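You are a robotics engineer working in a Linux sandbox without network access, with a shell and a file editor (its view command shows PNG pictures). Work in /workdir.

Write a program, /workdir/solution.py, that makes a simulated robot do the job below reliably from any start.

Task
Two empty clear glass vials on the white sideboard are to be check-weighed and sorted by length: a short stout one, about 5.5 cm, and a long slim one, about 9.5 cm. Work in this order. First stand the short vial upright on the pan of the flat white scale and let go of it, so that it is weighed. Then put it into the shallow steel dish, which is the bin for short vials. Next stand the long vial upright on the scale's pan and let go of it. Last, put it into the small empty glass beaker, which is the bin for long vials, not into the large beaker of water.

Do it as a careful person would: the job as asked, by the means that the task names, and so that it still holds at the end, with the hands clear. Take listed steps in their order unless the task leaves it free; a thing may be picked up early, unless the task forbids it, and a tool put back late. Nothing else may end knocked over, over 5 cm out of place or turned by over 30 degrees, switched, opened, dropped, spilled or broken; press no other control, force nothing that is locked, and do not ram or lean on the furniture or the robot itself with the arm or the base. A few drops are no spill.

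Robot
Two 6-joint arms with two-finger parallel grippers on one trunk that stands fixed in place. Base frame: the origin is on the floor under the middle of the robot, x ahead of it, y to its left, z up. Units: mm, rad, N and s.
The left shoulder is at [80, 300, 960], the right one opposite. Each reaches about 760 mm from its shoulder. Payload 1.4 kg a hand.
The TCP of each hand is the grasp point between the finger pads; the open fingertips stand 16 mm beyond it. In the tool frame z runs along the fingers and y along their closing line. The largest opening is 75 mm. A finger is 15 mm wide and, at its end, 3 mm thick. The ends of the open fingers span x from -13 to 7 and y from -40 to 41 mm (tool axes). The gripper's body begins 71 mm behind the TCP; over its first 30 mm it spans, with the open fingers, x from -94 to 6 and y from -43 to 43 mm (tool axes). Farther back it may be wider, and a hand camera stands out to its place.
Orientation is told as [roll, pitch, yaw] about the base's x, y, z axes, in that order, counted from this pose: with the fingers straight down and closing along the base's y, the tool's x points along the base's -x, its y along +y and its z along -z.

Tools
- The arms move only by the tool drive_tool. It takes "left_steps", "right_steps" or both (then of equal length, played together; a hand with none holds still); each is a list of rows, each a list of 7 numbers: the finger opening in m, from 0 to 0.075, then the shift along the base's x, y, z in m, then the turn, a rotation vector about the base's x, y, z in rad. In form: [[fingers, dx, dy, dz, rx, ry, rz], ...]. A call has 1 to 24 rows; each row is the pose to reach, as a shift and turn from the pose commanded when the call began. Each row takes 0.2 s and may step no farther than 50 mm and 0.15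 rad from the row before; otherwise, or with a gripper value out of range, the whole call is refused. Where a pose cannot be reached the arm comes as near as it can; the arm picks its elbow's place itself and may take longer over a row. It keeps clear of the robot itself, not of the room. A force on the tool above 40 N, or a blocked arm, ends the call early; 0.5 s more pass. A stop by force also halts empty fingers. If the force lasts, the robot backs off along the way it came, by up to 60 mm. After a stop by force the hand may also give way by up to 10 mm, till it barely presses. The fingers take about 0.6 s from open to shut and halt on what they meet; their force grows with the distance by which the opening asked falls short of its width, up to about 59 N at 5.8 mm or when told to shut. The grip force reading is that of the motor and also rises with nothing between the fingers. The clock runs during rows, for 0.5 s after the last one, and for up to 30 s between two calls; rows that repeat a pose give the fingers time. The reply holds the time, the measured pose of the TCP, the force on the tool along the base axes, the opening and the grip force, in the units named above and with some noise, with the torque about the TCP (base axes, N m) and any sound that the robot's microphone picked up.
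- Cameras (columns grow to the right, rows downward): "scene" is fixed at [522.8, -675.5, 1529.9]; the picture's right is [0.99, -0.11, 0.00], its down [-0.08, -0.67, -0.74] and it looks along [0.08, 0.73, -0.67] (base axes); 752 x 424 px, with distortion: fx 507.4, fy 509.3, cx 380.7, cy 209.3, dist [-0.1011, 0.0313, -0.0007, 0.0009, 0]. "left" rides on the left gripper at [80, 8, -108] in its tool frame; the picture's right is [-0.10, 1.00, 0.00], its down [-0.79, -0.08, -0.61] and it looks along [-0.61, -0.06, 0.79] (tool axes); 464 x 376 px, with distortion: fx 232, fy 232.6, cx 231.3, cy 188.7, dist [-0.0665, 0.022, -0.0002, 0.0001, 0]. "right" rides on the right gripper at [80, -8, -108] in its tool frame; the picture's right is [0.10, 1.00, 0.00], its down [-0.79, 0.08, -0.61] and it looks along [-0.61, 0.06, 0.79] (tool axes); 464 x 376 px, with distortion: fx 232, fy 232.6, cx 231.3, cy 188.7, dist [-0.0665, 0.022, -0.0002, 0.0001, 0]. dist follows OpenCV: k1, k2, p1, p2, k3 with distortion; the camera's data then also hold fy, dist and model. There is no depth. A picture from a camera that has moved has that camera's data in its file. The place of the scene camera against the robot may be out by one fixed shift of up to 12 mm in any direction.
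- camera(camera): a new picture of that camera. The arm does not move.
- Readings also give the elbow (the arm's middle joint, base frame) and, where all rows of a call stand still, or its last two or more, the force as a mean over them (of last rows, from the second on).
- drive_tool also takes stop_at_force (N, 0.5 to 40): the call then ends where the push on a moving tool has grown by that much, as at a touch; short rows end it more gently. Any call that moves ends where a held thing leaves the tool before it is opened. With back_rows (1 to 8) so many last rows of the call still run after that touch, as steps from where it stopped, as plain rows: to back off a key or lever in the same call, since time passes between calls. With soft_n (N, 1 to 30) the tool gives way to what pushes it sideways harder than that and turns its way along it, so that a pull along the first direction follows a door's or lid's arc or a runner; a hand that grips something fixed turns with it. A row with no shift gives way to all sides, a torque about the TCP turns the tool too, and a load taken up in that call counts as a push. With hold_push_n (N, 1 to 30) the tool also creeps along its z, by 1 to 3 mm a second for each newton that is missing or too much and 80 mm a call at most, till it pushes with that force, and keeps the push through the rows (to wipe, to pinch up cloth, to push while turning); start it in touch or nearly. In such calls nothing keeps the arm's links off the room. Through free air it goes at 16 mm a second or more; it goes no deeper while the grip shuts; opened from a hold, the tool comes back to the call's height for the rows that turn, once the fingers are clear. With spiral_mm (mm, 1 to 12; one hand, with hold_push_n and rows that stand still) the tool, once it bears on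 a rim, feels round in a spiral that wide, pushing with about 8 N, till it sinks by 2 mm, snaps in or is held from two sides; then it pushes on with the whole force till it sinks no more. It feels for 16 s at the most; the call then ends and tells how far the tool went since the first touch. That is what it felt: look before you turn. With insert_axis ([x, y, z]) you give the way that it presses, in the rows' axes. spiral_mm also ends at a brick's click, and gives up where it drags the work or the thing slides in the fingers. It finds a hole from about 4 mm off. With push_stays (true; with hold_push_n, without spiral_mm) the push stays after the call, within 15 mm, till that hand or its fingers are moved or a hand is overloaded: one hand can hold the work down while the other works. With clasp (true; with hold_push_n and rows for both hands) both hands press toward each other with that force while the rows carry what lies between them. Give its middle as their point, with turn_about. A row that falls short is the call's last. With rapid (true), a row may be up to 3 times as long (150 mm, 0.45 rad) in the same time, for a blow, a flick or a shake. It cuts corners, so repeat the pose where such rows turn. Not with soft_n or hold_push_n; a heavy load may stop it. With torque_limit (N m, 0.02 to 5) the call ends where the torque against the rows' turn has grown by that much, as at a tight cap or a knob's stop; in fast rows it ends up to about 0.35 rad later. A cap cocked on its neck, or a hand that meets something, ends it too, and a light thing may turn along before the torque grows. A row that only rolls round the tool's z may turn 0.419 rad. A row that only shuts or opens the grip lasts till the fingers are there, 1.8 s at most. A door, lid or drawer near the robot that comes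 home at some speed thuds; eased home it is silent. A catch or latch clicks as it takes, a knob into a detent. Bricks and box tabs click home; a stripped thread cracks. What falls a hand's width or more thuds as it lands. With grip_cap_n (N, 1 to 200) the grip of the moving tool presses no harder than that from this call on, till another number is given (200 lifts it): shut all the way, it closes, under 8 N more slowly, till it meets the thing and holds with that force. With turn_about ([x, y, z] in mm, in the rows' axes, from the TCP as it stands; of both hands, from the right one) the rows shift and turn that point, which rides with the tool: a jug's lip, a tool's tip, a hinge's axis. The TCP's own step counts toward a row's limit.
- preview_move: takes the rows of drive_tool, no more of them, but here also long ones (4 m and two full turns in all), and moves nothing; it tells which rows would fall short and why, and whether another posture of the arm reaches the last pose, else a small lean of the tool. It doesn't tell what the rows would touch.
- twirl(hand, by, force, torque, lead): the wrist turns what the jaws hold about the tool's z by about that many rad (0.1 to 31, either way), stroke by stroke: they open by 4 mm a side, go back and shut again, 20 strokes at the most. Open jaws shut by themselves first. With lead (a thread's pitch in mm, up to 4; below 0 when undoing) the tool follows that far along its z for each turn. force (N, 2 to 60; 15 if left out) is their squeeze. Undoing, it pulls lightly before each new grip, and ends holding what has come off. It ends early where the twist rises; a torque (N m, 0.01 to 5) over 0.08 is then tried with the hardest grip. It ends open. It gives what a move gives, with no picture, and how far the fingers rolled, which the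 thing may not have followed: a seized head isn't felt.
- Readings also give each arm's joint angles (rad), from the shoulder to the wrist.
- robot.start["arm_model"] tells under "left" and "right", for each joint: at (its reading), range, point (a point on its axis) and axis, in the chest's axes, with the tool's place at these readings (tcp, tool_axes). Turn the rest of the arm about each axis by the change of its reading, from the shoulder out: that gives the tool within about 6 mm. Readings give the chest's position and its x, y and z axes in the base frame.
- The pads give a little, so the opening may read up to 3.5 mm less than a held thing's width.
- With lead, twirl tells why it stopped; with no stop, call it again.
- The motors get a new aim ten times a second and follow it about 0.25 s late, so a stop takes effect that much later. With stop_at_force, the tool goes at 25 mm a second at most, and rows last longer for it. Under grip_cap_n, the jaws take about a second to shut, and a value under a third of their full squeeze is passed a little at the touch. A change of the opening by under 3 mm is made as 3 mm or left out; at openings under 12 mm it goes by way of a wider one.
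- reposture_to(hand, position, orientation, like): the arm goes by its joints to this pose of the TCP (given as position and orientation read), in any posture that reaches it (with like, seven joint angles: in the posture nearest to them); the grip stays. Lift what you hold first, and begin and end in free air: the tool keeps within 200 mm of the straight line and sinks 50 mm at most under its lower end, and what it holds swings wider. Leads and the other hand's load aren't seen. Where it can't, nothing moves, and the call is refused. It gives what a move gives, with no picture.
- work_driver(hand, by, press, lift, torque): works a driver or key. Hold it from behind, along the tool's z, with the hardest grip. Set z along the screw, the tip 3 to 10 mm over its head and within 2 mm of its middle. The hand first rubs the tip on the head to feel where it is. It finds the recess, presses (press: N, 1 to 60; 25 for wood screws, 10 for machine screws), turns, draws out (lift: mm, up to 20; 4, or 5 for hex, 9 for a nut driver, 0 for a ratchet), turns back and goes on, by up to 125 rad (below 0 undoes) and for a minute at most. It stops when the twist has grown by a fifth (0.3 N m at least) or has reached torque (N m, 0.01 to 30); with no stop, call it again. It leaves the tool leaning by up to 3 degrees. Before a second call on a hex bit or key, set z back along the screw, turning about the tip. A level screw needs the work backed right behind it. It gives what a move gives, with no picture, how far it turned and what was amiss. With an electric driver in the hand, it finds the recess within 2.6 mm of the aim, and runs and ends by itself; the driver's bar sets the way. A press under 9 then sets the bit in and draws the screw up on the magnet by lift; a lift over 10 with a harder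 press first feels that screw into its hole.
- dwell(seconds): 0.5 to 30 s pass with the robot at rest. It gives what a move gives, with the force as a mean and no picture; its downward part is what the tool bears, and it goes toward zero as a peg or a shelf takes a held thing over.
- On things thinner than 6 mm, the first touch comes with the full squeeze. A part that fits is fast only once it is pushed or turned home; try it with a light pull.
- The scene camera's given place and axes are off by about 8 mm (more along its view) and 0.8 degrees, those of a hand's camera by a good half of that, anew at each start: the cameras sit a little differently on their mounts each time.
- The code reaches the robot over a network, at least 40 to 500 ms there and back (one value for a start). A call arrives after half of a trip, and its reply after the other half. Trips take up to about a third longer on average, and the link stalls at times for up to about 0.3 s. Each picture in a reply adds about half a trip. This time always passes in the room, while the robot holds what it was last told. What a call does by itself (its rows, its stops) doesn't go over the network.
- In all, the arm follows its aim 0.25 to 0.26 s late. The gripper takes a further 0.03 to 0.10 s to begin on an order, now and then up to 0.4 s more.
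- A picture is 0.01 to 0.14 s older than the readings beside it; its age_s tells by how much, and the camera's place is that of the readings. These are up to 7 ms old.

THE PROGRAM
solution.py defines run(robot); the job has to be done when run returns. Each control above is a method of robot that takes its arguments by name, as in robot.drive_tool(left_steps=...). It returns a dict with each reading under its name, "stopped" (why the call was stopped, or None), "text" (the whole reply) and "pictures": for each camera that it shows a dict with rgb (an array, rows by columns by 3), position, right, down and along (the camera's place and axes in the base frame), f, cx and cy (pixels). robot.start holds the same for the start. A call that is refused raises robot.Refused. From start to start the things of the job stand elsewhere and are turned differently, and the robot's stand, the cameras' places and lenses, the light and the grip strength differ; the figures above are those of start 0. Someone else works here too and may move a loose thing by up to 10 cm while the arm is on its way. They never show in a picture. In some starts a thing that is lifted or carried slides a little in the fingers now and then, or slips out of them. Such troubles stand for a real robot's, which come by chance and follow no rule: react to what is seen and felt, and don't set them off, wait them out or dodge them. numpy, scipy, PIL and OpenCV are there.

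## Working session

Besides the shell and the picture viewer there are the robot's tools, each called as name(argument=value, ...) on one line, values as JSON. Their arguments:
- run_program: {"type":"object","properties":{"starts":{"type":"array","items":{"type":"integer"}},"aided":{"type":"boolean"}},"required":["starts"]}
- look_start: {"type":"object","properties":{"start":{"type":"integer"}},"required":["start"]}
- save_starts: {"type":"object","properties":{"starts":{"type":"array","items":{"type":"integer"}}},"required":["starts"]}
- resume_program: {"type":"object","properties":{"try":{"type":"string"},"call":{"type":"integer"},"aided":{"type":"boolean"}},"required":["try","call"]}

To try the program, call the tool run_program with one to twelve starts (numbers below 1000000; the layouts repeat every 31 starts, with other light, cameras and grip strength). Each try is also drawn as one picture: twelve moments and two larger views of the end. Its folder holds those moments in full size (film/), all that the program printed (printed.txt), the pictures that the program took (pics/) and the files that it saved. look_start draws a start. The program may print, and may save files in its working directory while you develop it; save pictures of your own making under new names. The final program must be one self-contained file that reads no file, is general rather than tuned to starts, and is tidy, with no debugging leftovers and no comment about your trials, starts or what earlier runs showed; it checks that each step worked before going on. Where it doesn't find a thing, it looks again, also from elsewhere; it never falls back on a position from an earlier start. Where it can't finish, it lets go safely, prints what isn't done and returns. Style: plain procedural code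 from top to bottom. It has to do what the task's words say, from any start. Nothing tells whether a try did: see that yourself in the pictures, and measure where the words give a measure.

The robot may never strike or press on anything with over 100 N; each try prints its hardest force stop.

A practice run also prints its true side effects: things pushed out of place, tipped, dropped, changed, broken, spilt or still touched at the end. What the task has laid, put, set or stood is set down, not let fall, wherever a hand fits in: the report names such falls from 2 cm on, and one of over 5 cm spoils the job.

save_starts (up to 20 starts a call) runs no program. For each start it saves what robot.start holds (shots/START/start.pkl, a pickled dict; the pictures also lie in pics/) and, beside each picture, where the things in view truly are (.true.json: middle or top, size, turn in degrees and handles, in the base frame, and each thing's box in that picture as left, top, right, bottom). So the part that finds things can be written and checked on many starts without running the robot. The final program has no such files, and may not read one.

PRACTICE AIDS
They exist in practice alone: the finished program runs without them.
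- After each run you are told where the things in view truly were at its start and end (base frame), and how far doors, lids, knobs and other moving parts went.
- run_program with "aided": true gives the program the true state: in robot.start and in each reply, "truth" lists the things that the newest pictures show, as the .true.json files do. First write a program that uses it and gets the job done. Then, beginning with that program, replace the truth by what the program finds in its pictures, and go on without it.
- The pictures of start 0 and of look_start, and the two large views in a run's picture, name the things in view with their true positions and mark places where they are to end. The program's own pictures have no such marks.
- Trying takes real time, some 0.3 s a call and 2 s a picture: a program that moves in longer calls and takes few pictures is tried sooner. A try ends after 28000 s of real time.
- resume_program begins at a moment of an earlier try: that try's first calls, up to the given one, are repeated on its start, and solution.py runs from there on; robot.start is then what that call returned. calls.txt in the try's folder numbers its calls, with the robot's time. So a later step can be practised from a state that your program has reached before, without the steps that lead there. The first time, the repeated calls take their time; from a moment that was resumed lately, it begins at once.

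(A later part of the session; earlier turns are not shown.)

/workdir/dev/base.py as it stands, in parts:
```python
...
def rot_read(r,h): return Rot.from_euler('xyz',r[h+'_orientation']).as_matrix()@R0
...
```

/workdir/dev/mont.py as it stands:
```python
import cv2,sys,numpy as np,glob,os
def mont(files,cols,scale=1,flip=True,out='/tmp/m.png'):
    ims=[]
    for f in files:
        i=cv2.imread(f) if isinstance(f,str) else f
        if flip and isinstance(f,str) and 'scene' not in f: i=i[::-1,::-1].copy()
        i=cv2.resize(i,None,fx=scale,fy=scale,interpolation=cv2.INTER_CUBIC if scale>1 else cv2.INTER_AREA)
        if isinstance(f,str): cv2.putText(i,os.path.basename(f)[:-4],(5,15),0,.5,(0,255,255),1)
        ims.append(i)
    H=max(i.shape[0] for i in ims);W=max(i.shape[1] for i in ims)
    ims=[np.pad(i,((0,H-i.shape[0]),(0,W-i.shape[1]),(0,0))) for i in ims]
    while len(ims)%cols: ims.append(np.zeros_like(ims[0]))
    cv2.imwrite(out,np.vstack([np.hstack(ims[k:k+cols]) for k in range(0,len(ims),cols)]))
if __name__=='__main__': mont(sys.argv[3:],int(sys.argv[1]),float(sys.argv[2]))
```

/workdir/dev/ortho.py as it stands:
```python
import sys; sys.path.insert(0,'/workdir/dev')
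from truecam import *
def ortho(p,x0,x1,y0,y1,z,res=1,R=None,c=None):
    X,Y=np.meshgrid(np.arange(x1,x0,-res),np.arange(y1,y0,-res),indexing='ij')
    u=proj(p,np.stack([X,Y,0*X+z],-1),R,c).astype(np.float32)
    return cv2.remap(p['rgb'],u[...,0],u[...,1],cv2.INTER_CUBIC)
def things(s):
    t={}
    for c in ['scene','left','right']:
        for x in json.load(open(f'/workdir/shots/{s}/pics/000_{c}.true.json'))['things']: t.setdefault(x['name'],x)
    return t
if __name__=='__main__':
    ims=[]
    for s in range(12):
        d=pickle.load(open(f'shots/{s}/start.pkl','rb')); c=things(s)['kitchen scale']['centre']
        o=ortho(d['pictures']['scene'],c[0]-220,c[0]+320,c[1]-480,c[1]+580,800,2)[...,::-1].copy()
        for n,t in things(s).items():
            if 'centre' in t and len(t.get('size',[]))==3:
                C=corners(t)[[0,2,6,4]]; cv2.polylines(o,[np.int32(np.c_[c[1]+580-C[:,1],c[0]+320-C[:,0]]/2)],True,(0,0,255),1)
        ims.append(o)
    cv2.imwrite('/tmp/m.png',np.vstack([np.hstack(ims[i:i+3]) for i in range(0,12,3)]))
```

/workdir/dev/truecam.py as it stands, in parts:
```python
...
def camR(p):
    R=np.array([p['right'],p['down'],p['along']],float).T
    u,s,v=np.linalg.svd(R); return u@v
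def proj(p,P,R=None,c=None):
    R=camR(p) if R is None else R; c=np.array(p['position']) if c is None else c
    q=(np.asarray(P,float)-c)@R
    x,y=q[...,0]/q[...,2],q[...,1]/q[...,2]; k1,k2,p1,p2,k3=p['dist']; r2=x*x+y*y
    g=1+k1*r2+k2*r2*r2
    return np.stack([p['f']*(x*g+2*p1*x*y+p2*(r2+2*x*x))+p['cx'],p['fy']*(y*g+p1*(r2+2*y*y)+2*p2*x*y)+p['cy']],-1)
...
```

run_program(starts=[2,3,5,6])

```text
start 2: the program ran to its end; ended at 56 s after 51 calls; force stops 0; side effects: none; picture: runs/005_start2/film.png
truly, at the start (base frame, mm): short glass vial middle [650.0, 92.0, 827.0], turned -12.0 degrees; kitchen scale pan top [648.0, -20.0, 818.0], turned -90.0 degrees; return dish top [616.0, 253.0, 804.0], turned 83.0 degrees; slim glass vial middle [513.0, -245.0, 847.0], turned -162.0 degrees; small beaker middle [613.0, -157.0, 836.0], turned 65.0 degrees; steel dish middle [616.0, 253.0, 811.0], turned 83.0 degrees; kitchen scale tare button middle [544.0, -75.0, 819.0], slid to -0.0 (shut 0.0, open 2.0); cleaner lid middle [646.0, 450.0, 918.0], turned to -0.0 degrees (shut 0.0, open 105.0); ultrasonic cleaner middle [650.0, 450.0, 857.0], turned -90.0 degrees; stock bottle cap middle [680.0, -440.0, 918.0], turned -90.0 degrees; kitchen scale middle [630.0, -20.0, 809.0], turned -90.0 degrees; large beaker middle [600.0, 640.0, 862.0], turned -90.0 degrees; top sideboard drawer middle [612.0, 50.0, 630.0], slid to 0.0 (shut 0.0, open 308.0); ultrasonic cleaner cord middle [830.0, 317.0, 824.0]
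truly, at the end (base frame, mm): short glass vial middle [650.0, 92.0, 827.0], turned -12.0 degrees; kitchen scale pan top [648.0, -20.0, 818.0], turned -90.0 degrees; return dish top [616.0, 253.0, 804.0], turned 83.0 degrees; slim glass vial middle [513.0, -245.0, 847.0], turned -162.0 degrees; small beaker middle [613.0, -157.0, 836.0], turned 65.0 degrees; cleaner start button middle [577.0, 450.0, 839.0], slid to -0.0 (shut 0.0, open 2.0); stock bottle cap middle [680.0, -340.0, 918.0], turned -90.0 degrees; steel dish middle [616.0, 253.0, 811.0], turned 83.0 degrees; cleaner lid middle [646.0, 450.0, 918.0], turned to -0.0 degrees (shut 0.0, open 105.0); citrus stock bottle middle [680.0, -340.0, 862.0], turned -90.0 degrees; kitchen scale tare button middle [544.0, -75.0, 819.0], slid to -0.0 (shut 0.0, open 2.0); stock bottle cap middle [680.0, -440.0, 918.0], turned -90.0 degrees; ultrasonic cleaner middle [650.0, 450.0, 857.0], turned -90.0 degrees; amber stock bottle middle [680.0, -440.0, 862.0], turned -90.0 degrees; kitchen scale middle [630.0, -20.0, 809.0], turned -90.0 degrees; large beaker middle [600.0, 640.0, 862.0], turned -90.0 degrees
truly, parts that move: kitchen scale tare button slides from 0 (shut) to 2 (open) mm: -0 at the start, -0 to -0 on the way, -0 at the end; cleaner lid turns from 0 (shut) to 105 (open) degrees: -0 at the start, -0 to -0 on the way, -0 at the end; top sideboard drawer slides from 0 (shut) to 308 (open) mm: 0 at the start, 0 to 0 on the way, 0 at the end; cleaner start button slides from 0 (shut) to 2 (open) mm: -0 at the start, -0 to -0 on the way, -0 at the end
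right 0 dq [  0. -10. -22.  12.  -0.   0.] lag [ 0.15 -0.67 -0.14  0.   -0.22  0.31]
right 1 dq [ 12.   5. -18.   8.  -0.   0.] lag [ 0.03  0.53 -0.44  0.4  -0.12  0.  ]
right 2 dq [18.  0.  0.  0.  0. -0.] lag [ 0.16 -0.14  0.56 -0.33 -0.15 -0.04]
right 3 dq [ -8.  -6.  29. -22.  -9.  20.] lag [-0.12 -0.61  0.65 -0.52 -0.46  0.29]
right 4 dq [  3.   4.   7. -28.   9. -20.] lag [ 0.07  0.47  0.46 -0.72  0.51 -0.4 ]
right 5 dq [-10.   4.   0.  -6.  21. -22.] lag [-0.14  0.38 -0.26 -0.3   0.1  -0.38]
right 6 dq [  1.   1.  -1.  -5. -44.  43.] lag [ 0.25  0.71 -0.68  0.49 -0.42  0.43]
right 7 dq [  9.  12. -16.  -5.  23. -21.] lag [ 0.24  0.65 -0.54  0.52 -0.23 -0.2 ]
right 8 dq [ 0.  1.  5. -6.  0.  0.] lag [ 0.24  0.55  0.6  -0.51 -0.23 -0.2 ]
right 9 dq [-15.   5.  -8.  -4.  -0.  -0.] lag [-0.05  1.03 -0.69 -0.17 -0.05  0.18]
right 10 dq [ -5. -26.  40. -14.  -0.   0.] lag [-0.14 -0.79  0.86 -1.04  0.04 -0.02]
right 11 dq [  7.   4. -57.  89.   0.  -0.] lag [ 0.26  0.42 -0.43  0.39 -0.03  0.05]
right 12 dq [-12.  -6.  28.  -7.   0.  -0.] lag [-0.11 -0.93  0.57 -0.14 -0.12  0.  ]
left 0 dq [ -0. -10. -22.  11.  -1.  -0.] lag [-0.14 -0.62 -0.24  0.05 -0.07 -0.13]
left 1 dq [-12.   5. -18.   8.   0.  -0.] lag [-0.15  0.61 -0.89  0.6   0.33 -0.21]
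left 2 dq [-18.   0.   0.   0.  -0.   0.] lag [-0.33  0.86 -0.8   0.43  0.41 -0.26]
left 3 dq [  8.  -6.  29. -22.   9. -20.] lag [ 0.06 -0.43  0.26 -0.29  0.51 -0.4 ]
left 4 dq [ -3.   4.   7. -28.  -9.  20.] lag [-0.12  0.68  0.16 -0.34 -0.59  0.36]
left 5 dq [ 10.   4.   0.  -6. -21.  22.] lag [ 0.22  0.75 -0.65 -0.25 -0.47  0.45]
left 6 dq [ -1.   1.  -1.  -5.  44. -43.] lag [-0.11  0.72 -0.78  0.75  0.34 -0.48]
left 7 dq [ -9.  12. -16.  -5. -23.  21.] lag [-0.15  0.85 -0.76  0.2  -0.48  0.25]
left 8 dq [ 0.  1.  5. -6.  0.  0.] lag [-0.1   0.74  0.47 -0.63 -0.52  0.28]
left 9 dq [15.  5. -8. -4.  0.  0.] lag [ 0.11  0.83 -0.74 -0.38 -0.01 -0.15]
left 10 dq [  5. -26.  40. -14.   0.  -0.] lag [ 0.2  -0.96  0.41 -0.32 -0.09  0.05]
left 11 dq [ -7.   4. -57.  89.  -0.   0.] lag [-0.18  0.2  -0.19  0.08 -0.06 -0.24]
left 12 dq [12. -6. 28. -7. -0.  0.] lag [ 0.14 -0.77  0.49 -0.32 -0.2   0.14]

start 3: the program ran to its end; ended at 59 s after 51 calls; force stops 0; side effects: none; picture: runs/005_start3/film.png
truly, at the start (base frame, mm): short glass vial middle [498.0, 10.0, 827.0], turned -30.0 degrees; kitchen scale pan top [648.0, -120.0, 818.0], turned -90.0 degrees; return dish top [546.0, 155.0, 804.0], turned -87.0 degrees; slim glass vial middle [494.0, -220.0, 847.0], turned 17.0 degrees; small beaker middle [637.0, -343.0, 836.0], turned -142.0 degrees; cleaner start button middle [577.0, 350.0, 839.0], slid to -0.0 (shut 0.0, open 2.0); kitchen scale tare button middle [544.0, -175.0, 819.0], slid to -0.0 (shut 0.0, open 2.0); steel dish middle [546.0, 155.0, 811.0], turned -87.0 degrees; cleaner lid middle [646.0, 350.0, 918.0], turned to -0.0 degrees (shut 0.0, open 105.0); ultrasonic cleaner middle [650.0, 350.0, 857.0], turned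 -90.0 degrees; kitchen scale middle [630.0, -120.0, 809.0], turned -90.0 degrees; large beaker middle [600.0, 540.0, 862.0], turned -90.0 degrees; citrus stock bottle middle [680.0, -440.0, 862.0], turned -90.0 degrees; stock bottle cap middle [680.0, -440.0, 918.0], turned -90.0 degrees; amber stock bottle middle [680.0, -540.0, 862.0], turned -90.0 degrees; stock bottle cap middle [680.0, -540.0, 918.0], turned -90.0 degrees
truly, at the end (base frame, mm): short glass vial middle [498.0, 10.0, 827.0], turned -30.0 degrees; kitchen scale pan top [648.0, -120.0, 818.0], turned -90.0 degrees; return dish top [546.0, 155.0, 804.0], turned -87.0 degrees; slim glass vial middle [494.0, -220.0, 847.0], turned 17.0 degrees; small beaker middle [637.0, -343.0, 836.0], turned -142.0 degrees; cleaner start button middle [577.0, 350.0, 839.0], slid to -0.0 (shut 0.0, open 2.0); kitchen scale tare button middle [544.0, -175.0, 819.0], slid to -0.0 (shut 0.0, open 2.0); cleaner lid middle [646.0, 350.0, 918.0], turned to -0.0 degrees (shut 0.0, open 105.0); steel dish middle [546.0, 155.0, 811.0], turned -87.0 degrees; ultrasonic cleaner middle [650.0, 350.0, 857.0], turned -90.0 degrees; stock bottle cap middle [680.0, -440.0, 918.0], turned -90.0 degrees; kitchen scale middle [630.0, -120.0, 809.0], turned -90.0 degrees; large beaker middle [600.0, 540.0, 862.0], turned -90.0 degrees; citrus stock bottle middle [680.0, -440.0, 862.0], turned -90.0 degrees; stock bottle cap middle [680.0, -540.0, 918.0], turned -90.0 degrees; amber stock bottle middle [680.0, -540.0, 862.0], turned -90.0 degrees
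truly, parts that move: cleaner start button slides from 0 (shut) to 2 (open) mm: -0 at the start, -0 to -0 on the way, -0 at the end; kitchen scale tare button slides from 0 (shut) to 2 (open) mm: -0 at the start, -0 to -0 on the way, -0 at the end; cleaner lid turns from 0 (shut) to 105 (open) degrees: -0 at the start, -0 to -0 on the way, -0 at the end; top sideboard drawer slides from 0 (shut) to 308 (open) mm: 0 at the start, 0 to 0 on the way, 0 at the end
right 0 dq [  0. -10. -22.  12.  -0.   0.] lag [ 0.18 -0.84 -0.21  0.12 -0.46  0.17]
right 1 dq [ 12.   5. -18.   8.  -0.   0.] lag [ 0.31  0.25 -0.29  0.42 -0.24 -0.1 ]
right 2 dq [18.  0.  0.  0.  0. -0.] lag [ 0.27  0.32 -0.42  0.43 -0.07 -0.2 ]
right 3 dq [ -8.  -6.  29. -22.  -9.  20.] lag [-0.34 -0.4   0.21 -0.37 -0.22  0.34]
right 4 dq [  3.   4.   7. -28.   9. -20.] lag [ 0.66  0.44  0.55 -0.48 -0.12 -0.12]
right 5 dq [-10.   4.   0.  -6.  21. -22.] lag [-0.13  0.45 -0.09 -0.64  0.18 -0.26]
right 6 dq [  1.   1.  -1.  -5. -44.  43.] lag [ 0.2   0.62 -0.49  0.2  -0.75  0.32]
right 7 dq [  9.  12. -16.  -5.  23. -21.] lag [ 0.33  0.48 -0.01 -0.07  0.29 -0.28]
right 8 dq [ 0.  1.  5. -6.  0.  0.] lag [ 0.28  0.52  0.82 -0.82  0.44 -0.14]
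right 9 dq [-15.   5.  -8.  -4.  -0.  -0.] lag [-0.01  0.5  -0.16 -0.34 -0.08  0.2 ]
right 10 dq [ -5. -26.  40. -14.  -0.   0.] lag [-0.19 -0.95  0.66 -0.81 -0.03  0.21]
right 11 dq [  7.   4. -57.  89.   0.  -0.] lag [ 0.41  0.79 -1.01  0.84  0.02  0.19]
right 12 dq [-12.  -6.  28.  -7.   0.  -0.] lag [-0.51 -0.84  0.53 -0.29 -0.1  -0.11]
left 0 dq [ -0. -10. -22.  12.   0.  -0.] lag [-0.11 -0.82 -0.61  0.33  0.25 -0.22]
left 1 dq [-12.   5. -18.   8.   0.  -0.] lag [ 0.12  0.77 -1.1   0.76  0.27  0.03]
left 2 dq [-18.   0.   0.   0.  -0.   0.] lag [-0.16  0.19  0.47 -0.16  0.33  0.15]
left 3 dq [  8.  -6.  29. -22.   9. -20.] lag [ 0.24 -1.    0.48 -0.21  0.09 -0.03]
left 4 dq [ -3.   4.   7. -28.  -9.  20.] lag [ 0.05  0.17  1.08 -0.87 -0.55  0.44]
left 5 dq [ 10.   4.   0.  -6. -21.  22.] lag [ 0.16  0.55 -0.59 -0.27 -0.39  0.14]
left 6 dq [ -1.   1.  -1.  -5.  44. -43.] lag [-0.14  0.64 -0.67  0.42  0.76 -0.42]
left 7 dq [ -9.  12. -16.  -5. -23.  21.] lag [-0.21  0.48 -0.32  0.13 -0.43  0.58]
left 8 dq [ 0.  1.  5. -6.  0.  0.] lag [-0.23  0.68  0.43 -0.6   0.01  0.27]
left 9 dq [15.  5. -8. -4.  0.  0.] lag [-0.14  0.87 -0.88 -0.29  0.17 -0.21]
left 10 dq [  5. -26.  40. -14.   0.  -0.] lag [ 0.03 -1.43  0.93 -0.2   0.15 -0.14]
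left 11 dq [ -7.   4. -57.  89.  -0.   0.] lag [-0.06  0.11  0.2  -0.1  -0.01  0.02]
left 12 dq [12. -6. 28. -7. -0.  0.] lag [ 0.2  -0.88  0.95 -0.78 -0.18  0.43]

start 5: the program ran to its end; ended at 52 s after 51 calls; force stops 0; side effects: none; picture: runs/005_start5/film.png
truly, at the start (base frame, mm): short glass vial middle [626.0, 52.0, 827.0], turned 160.0 degrees; kitchen scale pan top [648.0, -70.0, 818.0], turned -90.0 degrees; return dish top [587.0, 154.0, 804.0], turned 13.0 degrees; slim glass vial middle [614.0, -293.0, 847.0], turned -170.0 degrees; small beaker middle [795.0, -271.0, 836.0], turned -97.0 degrees; kitchen scale tare button middle [544.0, -125.0, 819.0], slid to -0.0 (shut 0.0, open 2.0); steel dish middle [587.0, 154.0, 811.0], turned 13.0 degrees; cleaner lid middle [646.0, 400.0, 918.0], turned to -0.0 degrees (shut 0.0, open 105.0); ultrasonic cleaner middle [650.0, 400.0, 857.0], turned -90.0 degrees; citrus stock bottle middle [680.0, -390.0, 862.0], turned -90.0 degrees; stock bottle cap middle [680.0, -390.0, 918.0], turned -90.0 degrees; kitchen scale middle [630.0, -70.0, 809.0], turned -90.0 degrees; amber stock bottle middle [680.0, -490.0, 862.0], turned -90.0 degrees; stock bottle cap middle [680.0, -490.0, 918.0], turned -90.0 degrees; large beaker middle [600.0, 590.0, 862.0], turned -90.0 degrees; ultrasonic cleaner cord middle [830.0, 267.0, 824.0]
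truly, at the end (base frame, mm): short glass vial middle [626.0, 52.0, 827.0], turned 160.0 degrees; kitchen scale pan top [648.0, -70.0, 818.0], turned -90.0 degrees; return dish top [587.0, 154.0, 804.0], turned 13.0 degrees; slim glass vial middle [614.0, -293.0, 847.0], turned -170.0 degrees; small beaker middle [795.0, -271.0, 836.0], turned -97.0 degrees; cleaner start button middle [577.0, 400.0, 839.0], slid to -0.0 (shut 0.0, open 2.0); cleaner lid middle [646.0, 400.0, 918.0], turned to -0.0 degrees (shut 0.0, open 105.0); kitchen scale tare button middle [544.0, -125.0, 819.0], slid to -0.0 (shut 0.0, open 2.0); stock bottle cap middle [680.0, -390.0, 918.0], turned -90.0 degrees; steel dish middle [587.0, 154.0, 811.0], turned 13.0 degrees; ultrasonic cleaner middle [650.0, 400.0, 857.0], turned -90.0 degrees; citrus stock bottle middle [680.0, -390.0, 862.0], turned -90.0 degrees; stock bottle cap middle [680.0, -490.0, 918.0], turned -90.0 degrees; amber stock bottle middle [680.0, -490.0, 862.0], turned -90.0 degrees; kitchen scale middle [630.0, -70.0, 809.0], turned -90.0 degrees
truly, parts that move: kitchen scale tare button slides from 0 (shut) to 2 (open) mm: -0 at the start, -0 to -0 on the way, -0 at the end; cleaner lid turns from 0 (shut) to 105 (open) degrees: -0 at the start, -0 to -0 on the way, -0 at the end; cleaner start button slides from 0 (shut) to 2 (open) mm: -0 at the start, -0 to -0 on the way, -0 at the end; top sideboard drawer slides from 0 (shut) to 308 (open) mm: 0 at the start, 0 to 0 on the way, 0 at the end
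right 0 dq [  0. -10. -22.  12.   0.   0.] lag [-0.   -0.48 -0.72  0.39  0.08  0.11]
right 1 dq [ 12.   5. -18.   8.  -0.   0.] lag [ 0.17  0.26 -0.    0.07 -0.23 -0.24]
right 2 dq [18.  0.  0.  0.  0. -0.] lag [ 0.25  0.05  0.4  -0.18 -0.07 -0.33]
right 3 dq [ -8.  -6.  29. -22.  -9.  20.] lag [-0.34 -0.56  0.28 -0.21 -0.08 -0.02]
right 4 dq [  3.   4.   7. -28.   9. -20.] lag [ 0.12  0.69  0.18 -0.36  0.57 -0.53]
right 5 dq [-10.   4.   0.  -6.  21. -22.] lag [-0.24  0.61 -0.88 -0.06  0.54 -0.69]
right 6 dq [  1.   1.  -1.  -5. -44.  43.] lag [ 0.04  0.73 -0.98  0.71 -0.27  0.27]
right 7 dq [  9.  12. -16.  -5.  23. -21.] lag [ 0.1   1.01 -1.23  0.8   0.36 -0.44]
right 8 dq [ 0.  1.  5. -6.  0.  0.] lag [ 0.06  0.74  0.11  0.13  0.39 -0.46]
right 9 dq [-15.   5.  -8.  -4.  -0.  -0.] lag [ 0.02  0.67 -0.1  -0.4  -0.08  0.1 ]
right 10 dq [ -5. -26.  40. -14.  -0.   0.] lag [-0.21 -0.92  0.28 -0.18  0.05 -0.03]
right 11 dq [  7.   4. -57.  89.   0.  -0.] lag [ 0.18  0.6  -0.78  0.57  0.11  0.14]
right 12 dq [-12.  -6.  28.  -7.   0.  -0.] lag [-0.17 -0.55  0.09 -0.14  0.01 -0.05]
left 0 dq [  0. -10. -22.  12.  -1.  -0.] lag [ 0.11 -0.47 -0.61  0.39 -0.17 -0.17]
left 1 dq [-12.   5. -18.   8.   0.  -0.] lag [-0.17  0.89 -1.26  0.69  0.04 -0.08]
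left 2 dq [-18.   0.   0.   0.  -0.   0.] lag [-0.04  0.49 -0.2   0.32  0.4  -0.  ]
left 3 dq [  8.  -6.  29. -22.   9. -20.] lag [ 0.1  -0.37 -0.11 -0.1   0.51 -0.56]
left 4 dq [ -3.   4.   7. -28.  -9.  20.] lag [-0.25  0.36  0.82 -0.61 -0.34  0.39]
left 5 dq [ 10.   4.   0.  -6. -21.  22.] lag [ 0.09  0.44 -0.4  -0.63 -0.22  0.49]
left 6 dq [ -1.   1.  -1.  -5.  44. -43.] lag [-0.21  0.56 -0.52  0.41  0.56 -0.3 ]
left 7 dq [ -9.  12. -16.  -5. -23.  21.] lag [-0.27  0.59 -0.11 -0.07 -0.13  0.25]
left 8 dq [ 0.  1.  5. -6.  0.  0.] lag [-0.26  0.7   0.73 -0.91 -0.14  0.25]
left 9 dq [15.  5. -8. -4.  0.  0.] lag [-0.18  0.42 -0.02 -0.01  0.14 -0.28]
left 10 dq [  5. -26.  40. -14.   0.  -0.] lag [ 0.18 -0.69  0.24 -0.13 -0.1  -0.1 ]
left 11 dq [ -7.   4. -57.  89.  -0.   0.] lag [-0.29  0.29 -0.24  0.21 -0.04 -0.4 ]
left 12 dq [12. -6. 28. -7. -0.  0.] lag [ 0.27 -0.69  0.73 -0.36 -0.18  0.38]

start 6: the program ran to its end; ended at 54 s after 51 calls; force stops 0; side effects: none; picture: runs/005_start6/film.png
truly, at the start (base frame, mm): short glass vial middle [581.0, 89.0, 827.0], turned -173.0 degrees; kitchen scale pan top [698.0, -20.0, 818.0], turned -90.0 degrees; return dish top [615.0, 258.0, 804.0], turned 103.0 degrees; slim glass vial middle [642.0, -174.0, 847.0], turned -120.0 degrees; small beaker middle [826.0, -237.0, 836.0], turned 172.0 degrees; steel dish middle [615.0, 258.0, 811.0], turned 103.0 degrees; cleaner start button middle [627.0, 450.0, 839.0], slid to -0.0 (shut 0.0, open 2.0); kitchen scale tare button middle [594.0, -75.0, 819.0], slid to -0.0 (shut 0.0, open 2.0); cleaner lid middle [696.0, 450.0, 918.0], turned to -0.0 degrees (shut 0.0, open 105.0); citrus stock bottle middle [730.0, -340.0, 862.0], turned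 -90.0 degrees; stock bottle cap middle [730.0, -340.0, 918.0], turned -90.0 degrees; ultrasonic cleaner middle [700.0, 450.0, 857.0], turned -90.0 degrees; amber stock bottle middle [730.0, -440.0, 862.0], turned -90.0 degrees; stock bottle cap middle [730.0, -440.0, 918.0], turned -90.0 degrees; kitchen scale middle [680.0, -20.0, 809.0], turned -90.0 degrees; large beaker middle [650.0, 640.0, 862.0], turned -90.0 degrees
truly, at the end (base frame, mm): short glass vial middle [581.0, 89.0, 827.0], turned -173.0 degrees; kitchen scale pan top [698.0, -20.0, 818.0], turned -90.0 degrees; return dish top [615.0, 258.0, 804.0], turned 103.0 degrees; slim glass vial middle [642.0, -174.0, 847.0], turned -120.0 degrees; small beaker middle [826.0, -237.0, 836.0], turned 172.0 degrees; steel dish middle [615.0, 258.0, 811.0], turned 103.0 degrees; cleaner start button middle [627.0, 450.0, 839.0], slid to -0.0 (shut 0.0, open 2.0); stock bottle cap middle [730.0, -340.0, 918.0], turned -90.0 degrees; cleaner lid middle [696.0, 450.0, 918.0], turned to -0.0 degrees (shut 0.0, open 105.0); kitchen scale tare button middle [594.0, -75.0, 819.0], slid to -0.0 (shut 0.0, open 2.0); citrus stock bottle middle [730.0, -340.0, 862.0], turned -90.0 degrees; ultrasonic cleaner middle [700.0, 450.0, 857.0], turned -90.0 degrees; stock bottle cap middle [730.0, -440.0, 918.0], turned -90.0 degrees; amber stock bottle middle [730.0, -440.0, 862.0], turned -90.0 degrees; kitchen scale middle [680.0, -20.0, 809.0], turned -90.0 degrees; large beaker middle [650.0, 640.0, 862.0], turned -90.0 degrees
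truly, parts that move: cleaner start button slides from 0 (shut) to 2 (open) mm: -0 at the start, -0 to -0 on the way, -0 at the end; kitchen scale tare button slides from 0 (shut) to 2 (open) mm: -0 at the start, -0 to -0 on the way, -0 at the end; cleaner lid turns from 0 (shut) to 105 (open) degrees: -0 at the start, -0 to -0 on the way, -0 at the end; top sideboard drawer slides from 0 (shut) to 308 (open) mm: 0 at the start, 0 to 0 on the way, 0 at the end
right 0 dq [ -0. -10. -22.  12.   0.   0.] lag [-0.04 -0.18 -1.06  0.55  0.09  0.24]
right 1 dq [ 12.   5. -18.   8.  -0.   0.] lag [-0.04  0.48 -0.4   0.02 -0.02  0.04]
right 2 dq [18.  0.  0.  0.  0. -0.] lag [-0.1   0.84 -0.8   0.57 -0.11 -0.02]
right 3 dq [ -8.  -6.  29. -22.  -9.  20.] lag [-0.32 -0.29 -0.01  0.   -0.09  0.29]
right 4 dq [  3.   4.   7. -28.   9. -20.] lag [ 0.2   0.47  0.02  0.03  0.28 -0.12]
right 5 dq [-10.   4.   0.  -6.  21. -22.] lag [ 0.02  0.64 -0.83  0.    0.08 -0.34]
right 6 dq [  1.   1.  -1.  -5. -44.  43.] lag [ 0.14  0.57 -0.49  0.3  -0.38  0.3 ]
right 7 dq [  9.  12. -16.  -5.  23. -21.] lag [ 0.09  0.69 -0.58  0.29  0.51 -0.35]
right 8 dq [ 0.  1.  5. -6.  0.  0.] lag [ 0.06  0.74  0.21 -0.37  0.53 -0.37]
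right 9 dq [-15.   5.  -8.  -4.  -0.  -0.] lag [-0.07  0.78 -0.44 -0.35  0.29  0.06]
right 10 dq [ -5. -26.  40. -14.  -0.   0.] lag [-0.07 -0.98  0.87 -0.58 -0.04 -0.04]
right 11 dq [  7.   4. -57.  89.   0.  -0.] lag [ 0.15  0.55 -0.74  0.4   0.02 -0.04]
right 12 dq [-12.  -6.  28.  -7.   0.  -0.] lag [-0.23 -0.57  0.23 -0.03  0.02 -0.11]
left 0 dq [ -0. -10. -22.  12.   0.  -0.] lag [-0.04 -0.61 -0.46  0.26  0.13 -0.03]
left 1 dq [-12.   5. -18.   8.   0.  -0.] lag [ 0.09  0.62 -0.62  0.61  0.11  0.  ]
left 2 dq [-18.   0.   0.   0.  -0.   0.] lag [ 0.1   0.43 -0.26  0.21 -0.01  0.02]
left 3 dq [  8.  -6.  29. -22.   9. -20.] lag [ 0.15 -0.76  0.95 -0.81  0.39 -0.5 ]
left 4 dq [ -3.   4.   7. -28.  -9.  20.] lag [-0.    0.61  0.37 -0.47 -0.42  0.36]
left 5 dq [ 10.   4.   0.  -6. -21.  22.] lag [ 0.22  0.67 -0.67  0.24 -0.62  0.45]
left 6 dq [ -1.   1.  -1.  -5.  44. -43.] lag [-0.12  0.6  -0.43  0.32  0.34 -0.59]
left 7 dq [ -9.  12. -16.  -5. -23.  21.] lag [-0.07  0.68 -0.01 -0.26 -0.47  0.52]
left 8 dq [ 0.  1.  5. -6.  0.  0.] lag [-0.07  0.58  0.78 -0.67 -0.47  0.52]
left 9 dq [15.  5. -8. -4.  0.  0.] lag [-0.01  0.97 -0.53 -0.27 -0.2  -0.23]
left 10 dq [  5. -26.  40. -14.   0.  -0.] lag [-0.05 -0.72  0.25 -0.33  0.21 -0.21]
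left 11 dq [ -7.   4. -57.  89.  -0.   0.] lag [-0.2   0.76 -1.02  0.76  0.01 -0.26]
left 12 dq [12. -6. 28. -7. -0.  0.] lag [ 0.12 -0.4   0.42 -0.22 -0.    0.  ]
```

```bash
cd /workdir; cd runs/005_start2/pics; python3 /workdir/dev/mont.py 4 0.9 $(ls *right.png | tail -n +2)
```

```text
(no output)
```

View /tmp/m.png

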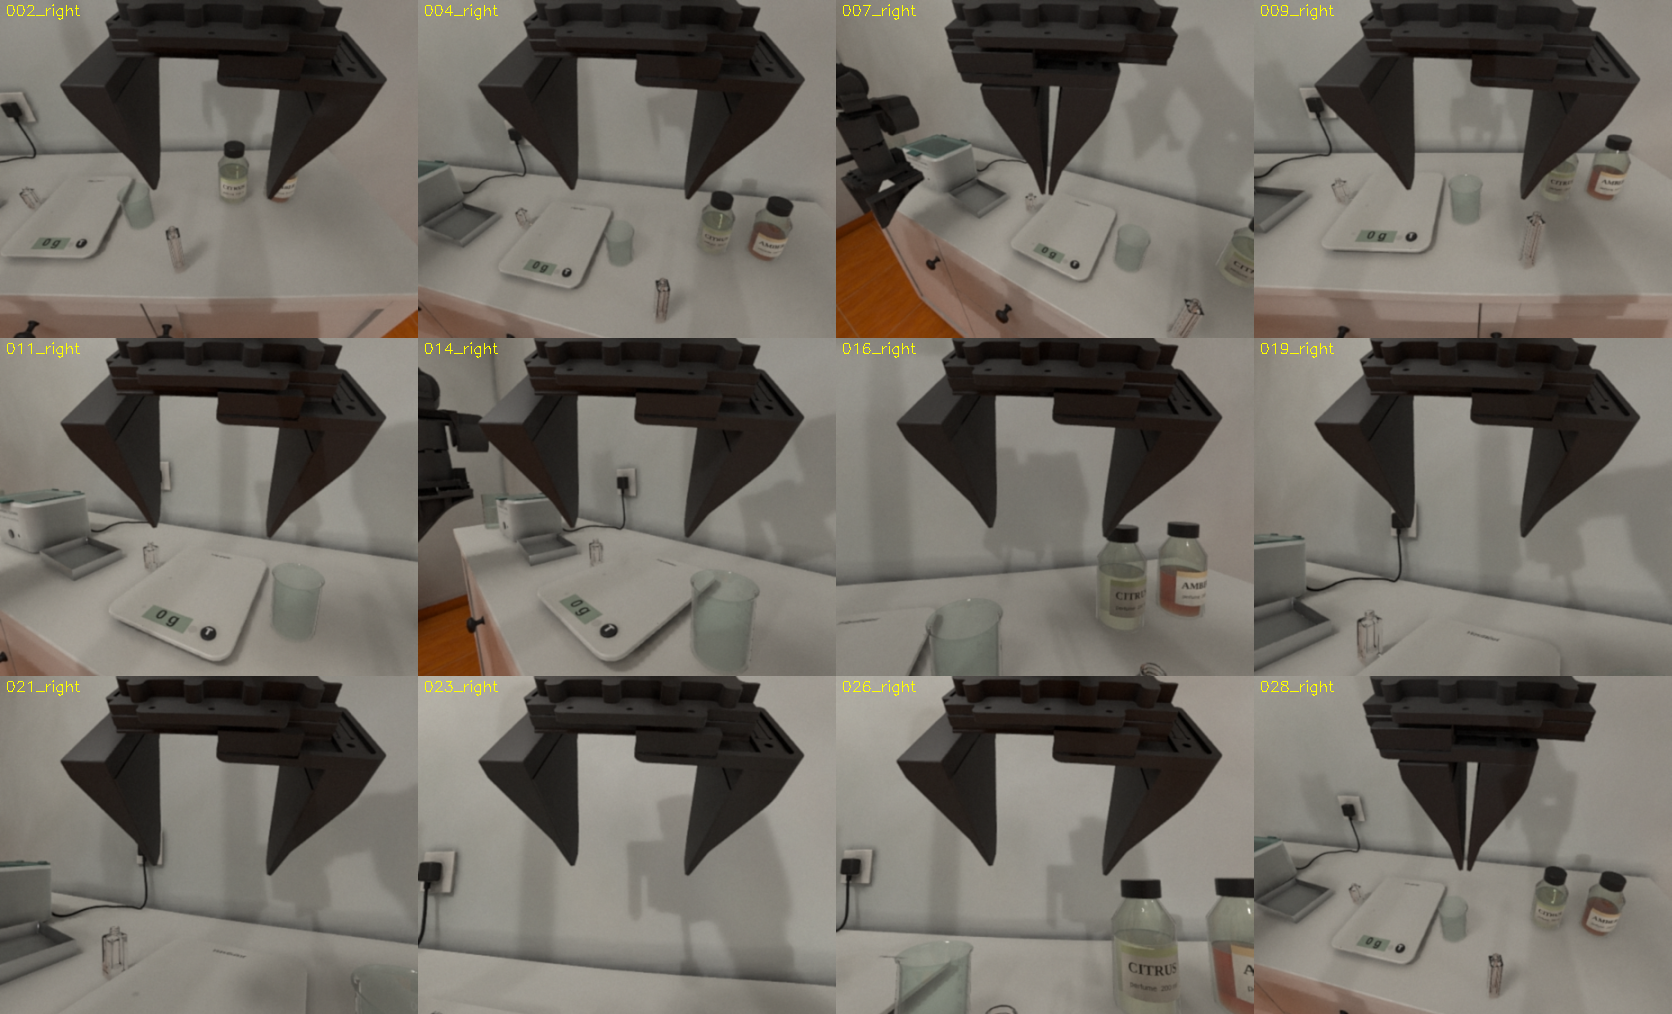

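```bash
cd /workdir; cat > dev/lm.py <<'E'
import sys; sys.path.insert(0,'/workdir/dev')
from ortho import *
from base import rot_read, ik
from scipy import ndimage as ndi
def marks(sx,sy):
    return {'btn':([sx-86,sy-55,820.5],9),'cap1':([sx+50,sy-320,918],18),'cap2':([sx+50,sy-420,918],18),'plug':([sx+258,sy+280,950],16),'lcd':([sx-86,sy+6,818.5],20)}
def blobs(p):
    rgb=p['rgb'].astype(np.float32); g=rgb.mean(2); out=[]
    bg=cv2.morphologyEx(g,cv2.MORPH_CLOSE,np.ones((61,61)))
    dark=(g<.45*bg).astype(np.uint8); dark=ndi.binary_fill_holes(dark).astype(np.uint8); dark=cv2.morphologyEx(dark,cv2.MORPH_OPEN,cv2.getStructuringElement(cv2.MORPH_ELLIPSE,(5,5)))
    L=np.log(cv2.GaussianBlur(rgb,(0,0),1)+5); gr=L[...,1]-(L[...,0]+L[...,2])/2; gr-=np.median(gr)
    green=cv2.morphologyEx((gr>.075).astype(np.uint8),cv2.MORPH_CLOSE,np.ones((7,7)))
    for kind,m in (('d',dark),('g',green)):
        n,l,st,c=cv2.connectedComponentsWithStats(m)
        for i in range(1,n):
            x,y,w,h,a=st[i]
            if 20<a<3000 and x>0 and y>0 and x+w<m.shape[1] and y+h<m.shape[0]:
                hull=cv2.convexHull(np.argwhere(l==i)[:,::-1].copy()); M=cv2.moments(hull)
                if M['m00']>0 and a/M['m00']>.6: out.append((kind,M['m10']/M['m00'],M['m01']/M['m00'],np.sqrt(a/np.pi)))
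    return out
def posed(p,tcp,Rt,x):
    E=Rot.from_rotvec(Rt@np.radians(x[:3])).as_matrix()
    return E@camR(p),tcp+E@(np.array(p['position'])-tcp)+x[3:6]
def solve(p,tcp,Rt,M):
    B=blobs(p); names=list(M); P=np.array([M[n][0] for n in names],float)
    rng=np.random.default_rng(0); X=rng.normal(0,3,(4000,3)); best=None
    if not B: return None
    U=np.array([b[1:3] for b in B]); rad=np.array([b[3] for b in B])
    dist=np.linalg.norm(P-p['position'],axis=1); want=np.array([M[n][1] for n in names])*p['f']/dist
    ok=np.array([[(b[0]=='g')==(n=='lcd') for b in B] for n in names])&(abs(np.log(rad[None]/want[:,None]/1.1))<.55)
    for x in X:
        u=proj(p,P,*posed(p,tcp,Rt,np.r_[x,0,0,0])); D=np.where(ok,np.linalg.norm(u[:,None]-U[None],axis=2),99)
        s=np.minimum(D.min(1),9).sum()+.03*(x@x)
        if best is None or s<best[0]: best=(s,x,D)
    s,x,D=best; use=D.min(1)<8; T=U[D.argmin(1)][use]
    if use.sum()<3: return None
    r=least_squares(lambda x:np.r_[(proj(p,P[use],*posed(p,tcp,Rt,x))-T).ravel()/.8,x[:3]/6,x[3:]/4],np.r_[x,0,0,0])
    return r.x,[n for n,u in zip(names,use) if u],abs(r.fun[:-6]).max()*.8
if __name__=='__main__':
  out=[]
  for s in (2,3,5,6):
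    sx,sy=things(s)['kitchen scale']['centre'][:2]
    for tag,c,r,m in pickle.load(open(f'runs/005_start{s}/log.pkl','rb')):
        if c=='scene': continue
        p=r['pictures'][c]; tcp=np.array(m[c+'_position']); Rt=rot_read(m,c)
        o=solve(p,tcp,Rt,marks(sx,sy))
        if o: print(s,tag,o[0][:3].round(1),o[0][3:].round(0),len(o[1]),round(o[2],1)); out.append((s,tag,p,tcp,Rt,o[0],sx,sy))
  pickle.dump(out,open('/tmp/lm.pkl','wb'))
E
python3 dev/lm.py
```

```text
2 right1 [-1.5  1.5  6.3] [0. 5. 3.] 4 1.4
2 right5 [-4.2  1.3  7.8] [-0. -5.  3.] 3 1.6
2 right11 [-1.5  1.5  6.1] [0. 4. 3.] 4 1.2
2 left2 [-3.1 -3.5  1.7] [-5.  2.  2.] 3 0.5
2 left4 [-3.2 -4.7  1.6] [-9.  1. -1.] 4 0.4
2 left11 [-2.6 -3.8  1.3] [-9.  3.  3.] 3 0.7
3 right11 [1.8 3.6 0.4] [-6.  3.  5.] 3 0.9
3 left2 [-1.9 -1.6  0.9] [ 1. -2. -1.] 3 0.3
5 right4 [-0.2  4.5 -4.2] [-4. -3.  9.] 3 2.2
5 right5 [-3.1  2.6 -3.1] [-0. -9.  4.] 3 1.7
5 left1 [-0.3 -2.   0.7] [-5.  2. -0.] 3 0.9
5 left2 [-0.5 -1.4  0.9] [-3.  2.  1.] 3 0.5
5 left4 [-1.2 -2.4  0.5] [-9. -4. -2.] 4 0.6
6 right11 [-0.5 -3.3  3.1] [-3. -1.  1.] 3 0.5
6 left1 [ 0.1 -1.4  0.9] [-2.  5. -2.] 3 0.7
6 left8 [-0.3 -0.4  0.8] [-1.  1. -1.] 3 0.2
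6 left11 [-0.5 -1.5  0.8] [-3.  3.  2.] 3 0.6
```

```bash
cd /workdir; cat > /tmp/a.py <<'E'
import sys; sys.path.insert(0,'/workdir/dev')
from lm import *
O=pickle.load(open('/tmp/lm.pkl','rb')); ims=[];im2=[]
for s,tag,p,tcp,Rt,x,sx,sy in O:
    if (s,tag) in [(2,'right11'),(2,'left4'),(5,'left4'),(6,'left11')]:
        R,c=posed(p,tcp,Rt,x)
        o=ortho(p,sx-130,sx+130,sy-100,sy+100,818,.5,R,c)[...,::-1].copy()
        o=cv2.convertScaleAbs(o,alpha=1.6,beta=-40)
        cv2.rectangle(o,(30,40),(370,480),(0,0,255),1); ims.append(o)
        o=ortho(p,sx-230,sx+310,sy-400,sy+400,800,2,R,c)[...,::-1].copy()
        o=cv2.convertScaleAbs(o,alpha=1.6,beta=-40)
        for xx in(-168,252): cv2.line(o,(0,(310-xx)//2),(30,(310-xx)//2),(0,0,255),1); cv2.line(o,(200,(310-xx)//2),(230,(310-xx)//2),(0,0,255),1)
        im2.append(o)
cv2.imwrite('/tmp/m.png',np.vstack([np.hstack(ims),np.hstack(im2)]))
E
python3 /tmp/a.py
```

```text
(no output)
```

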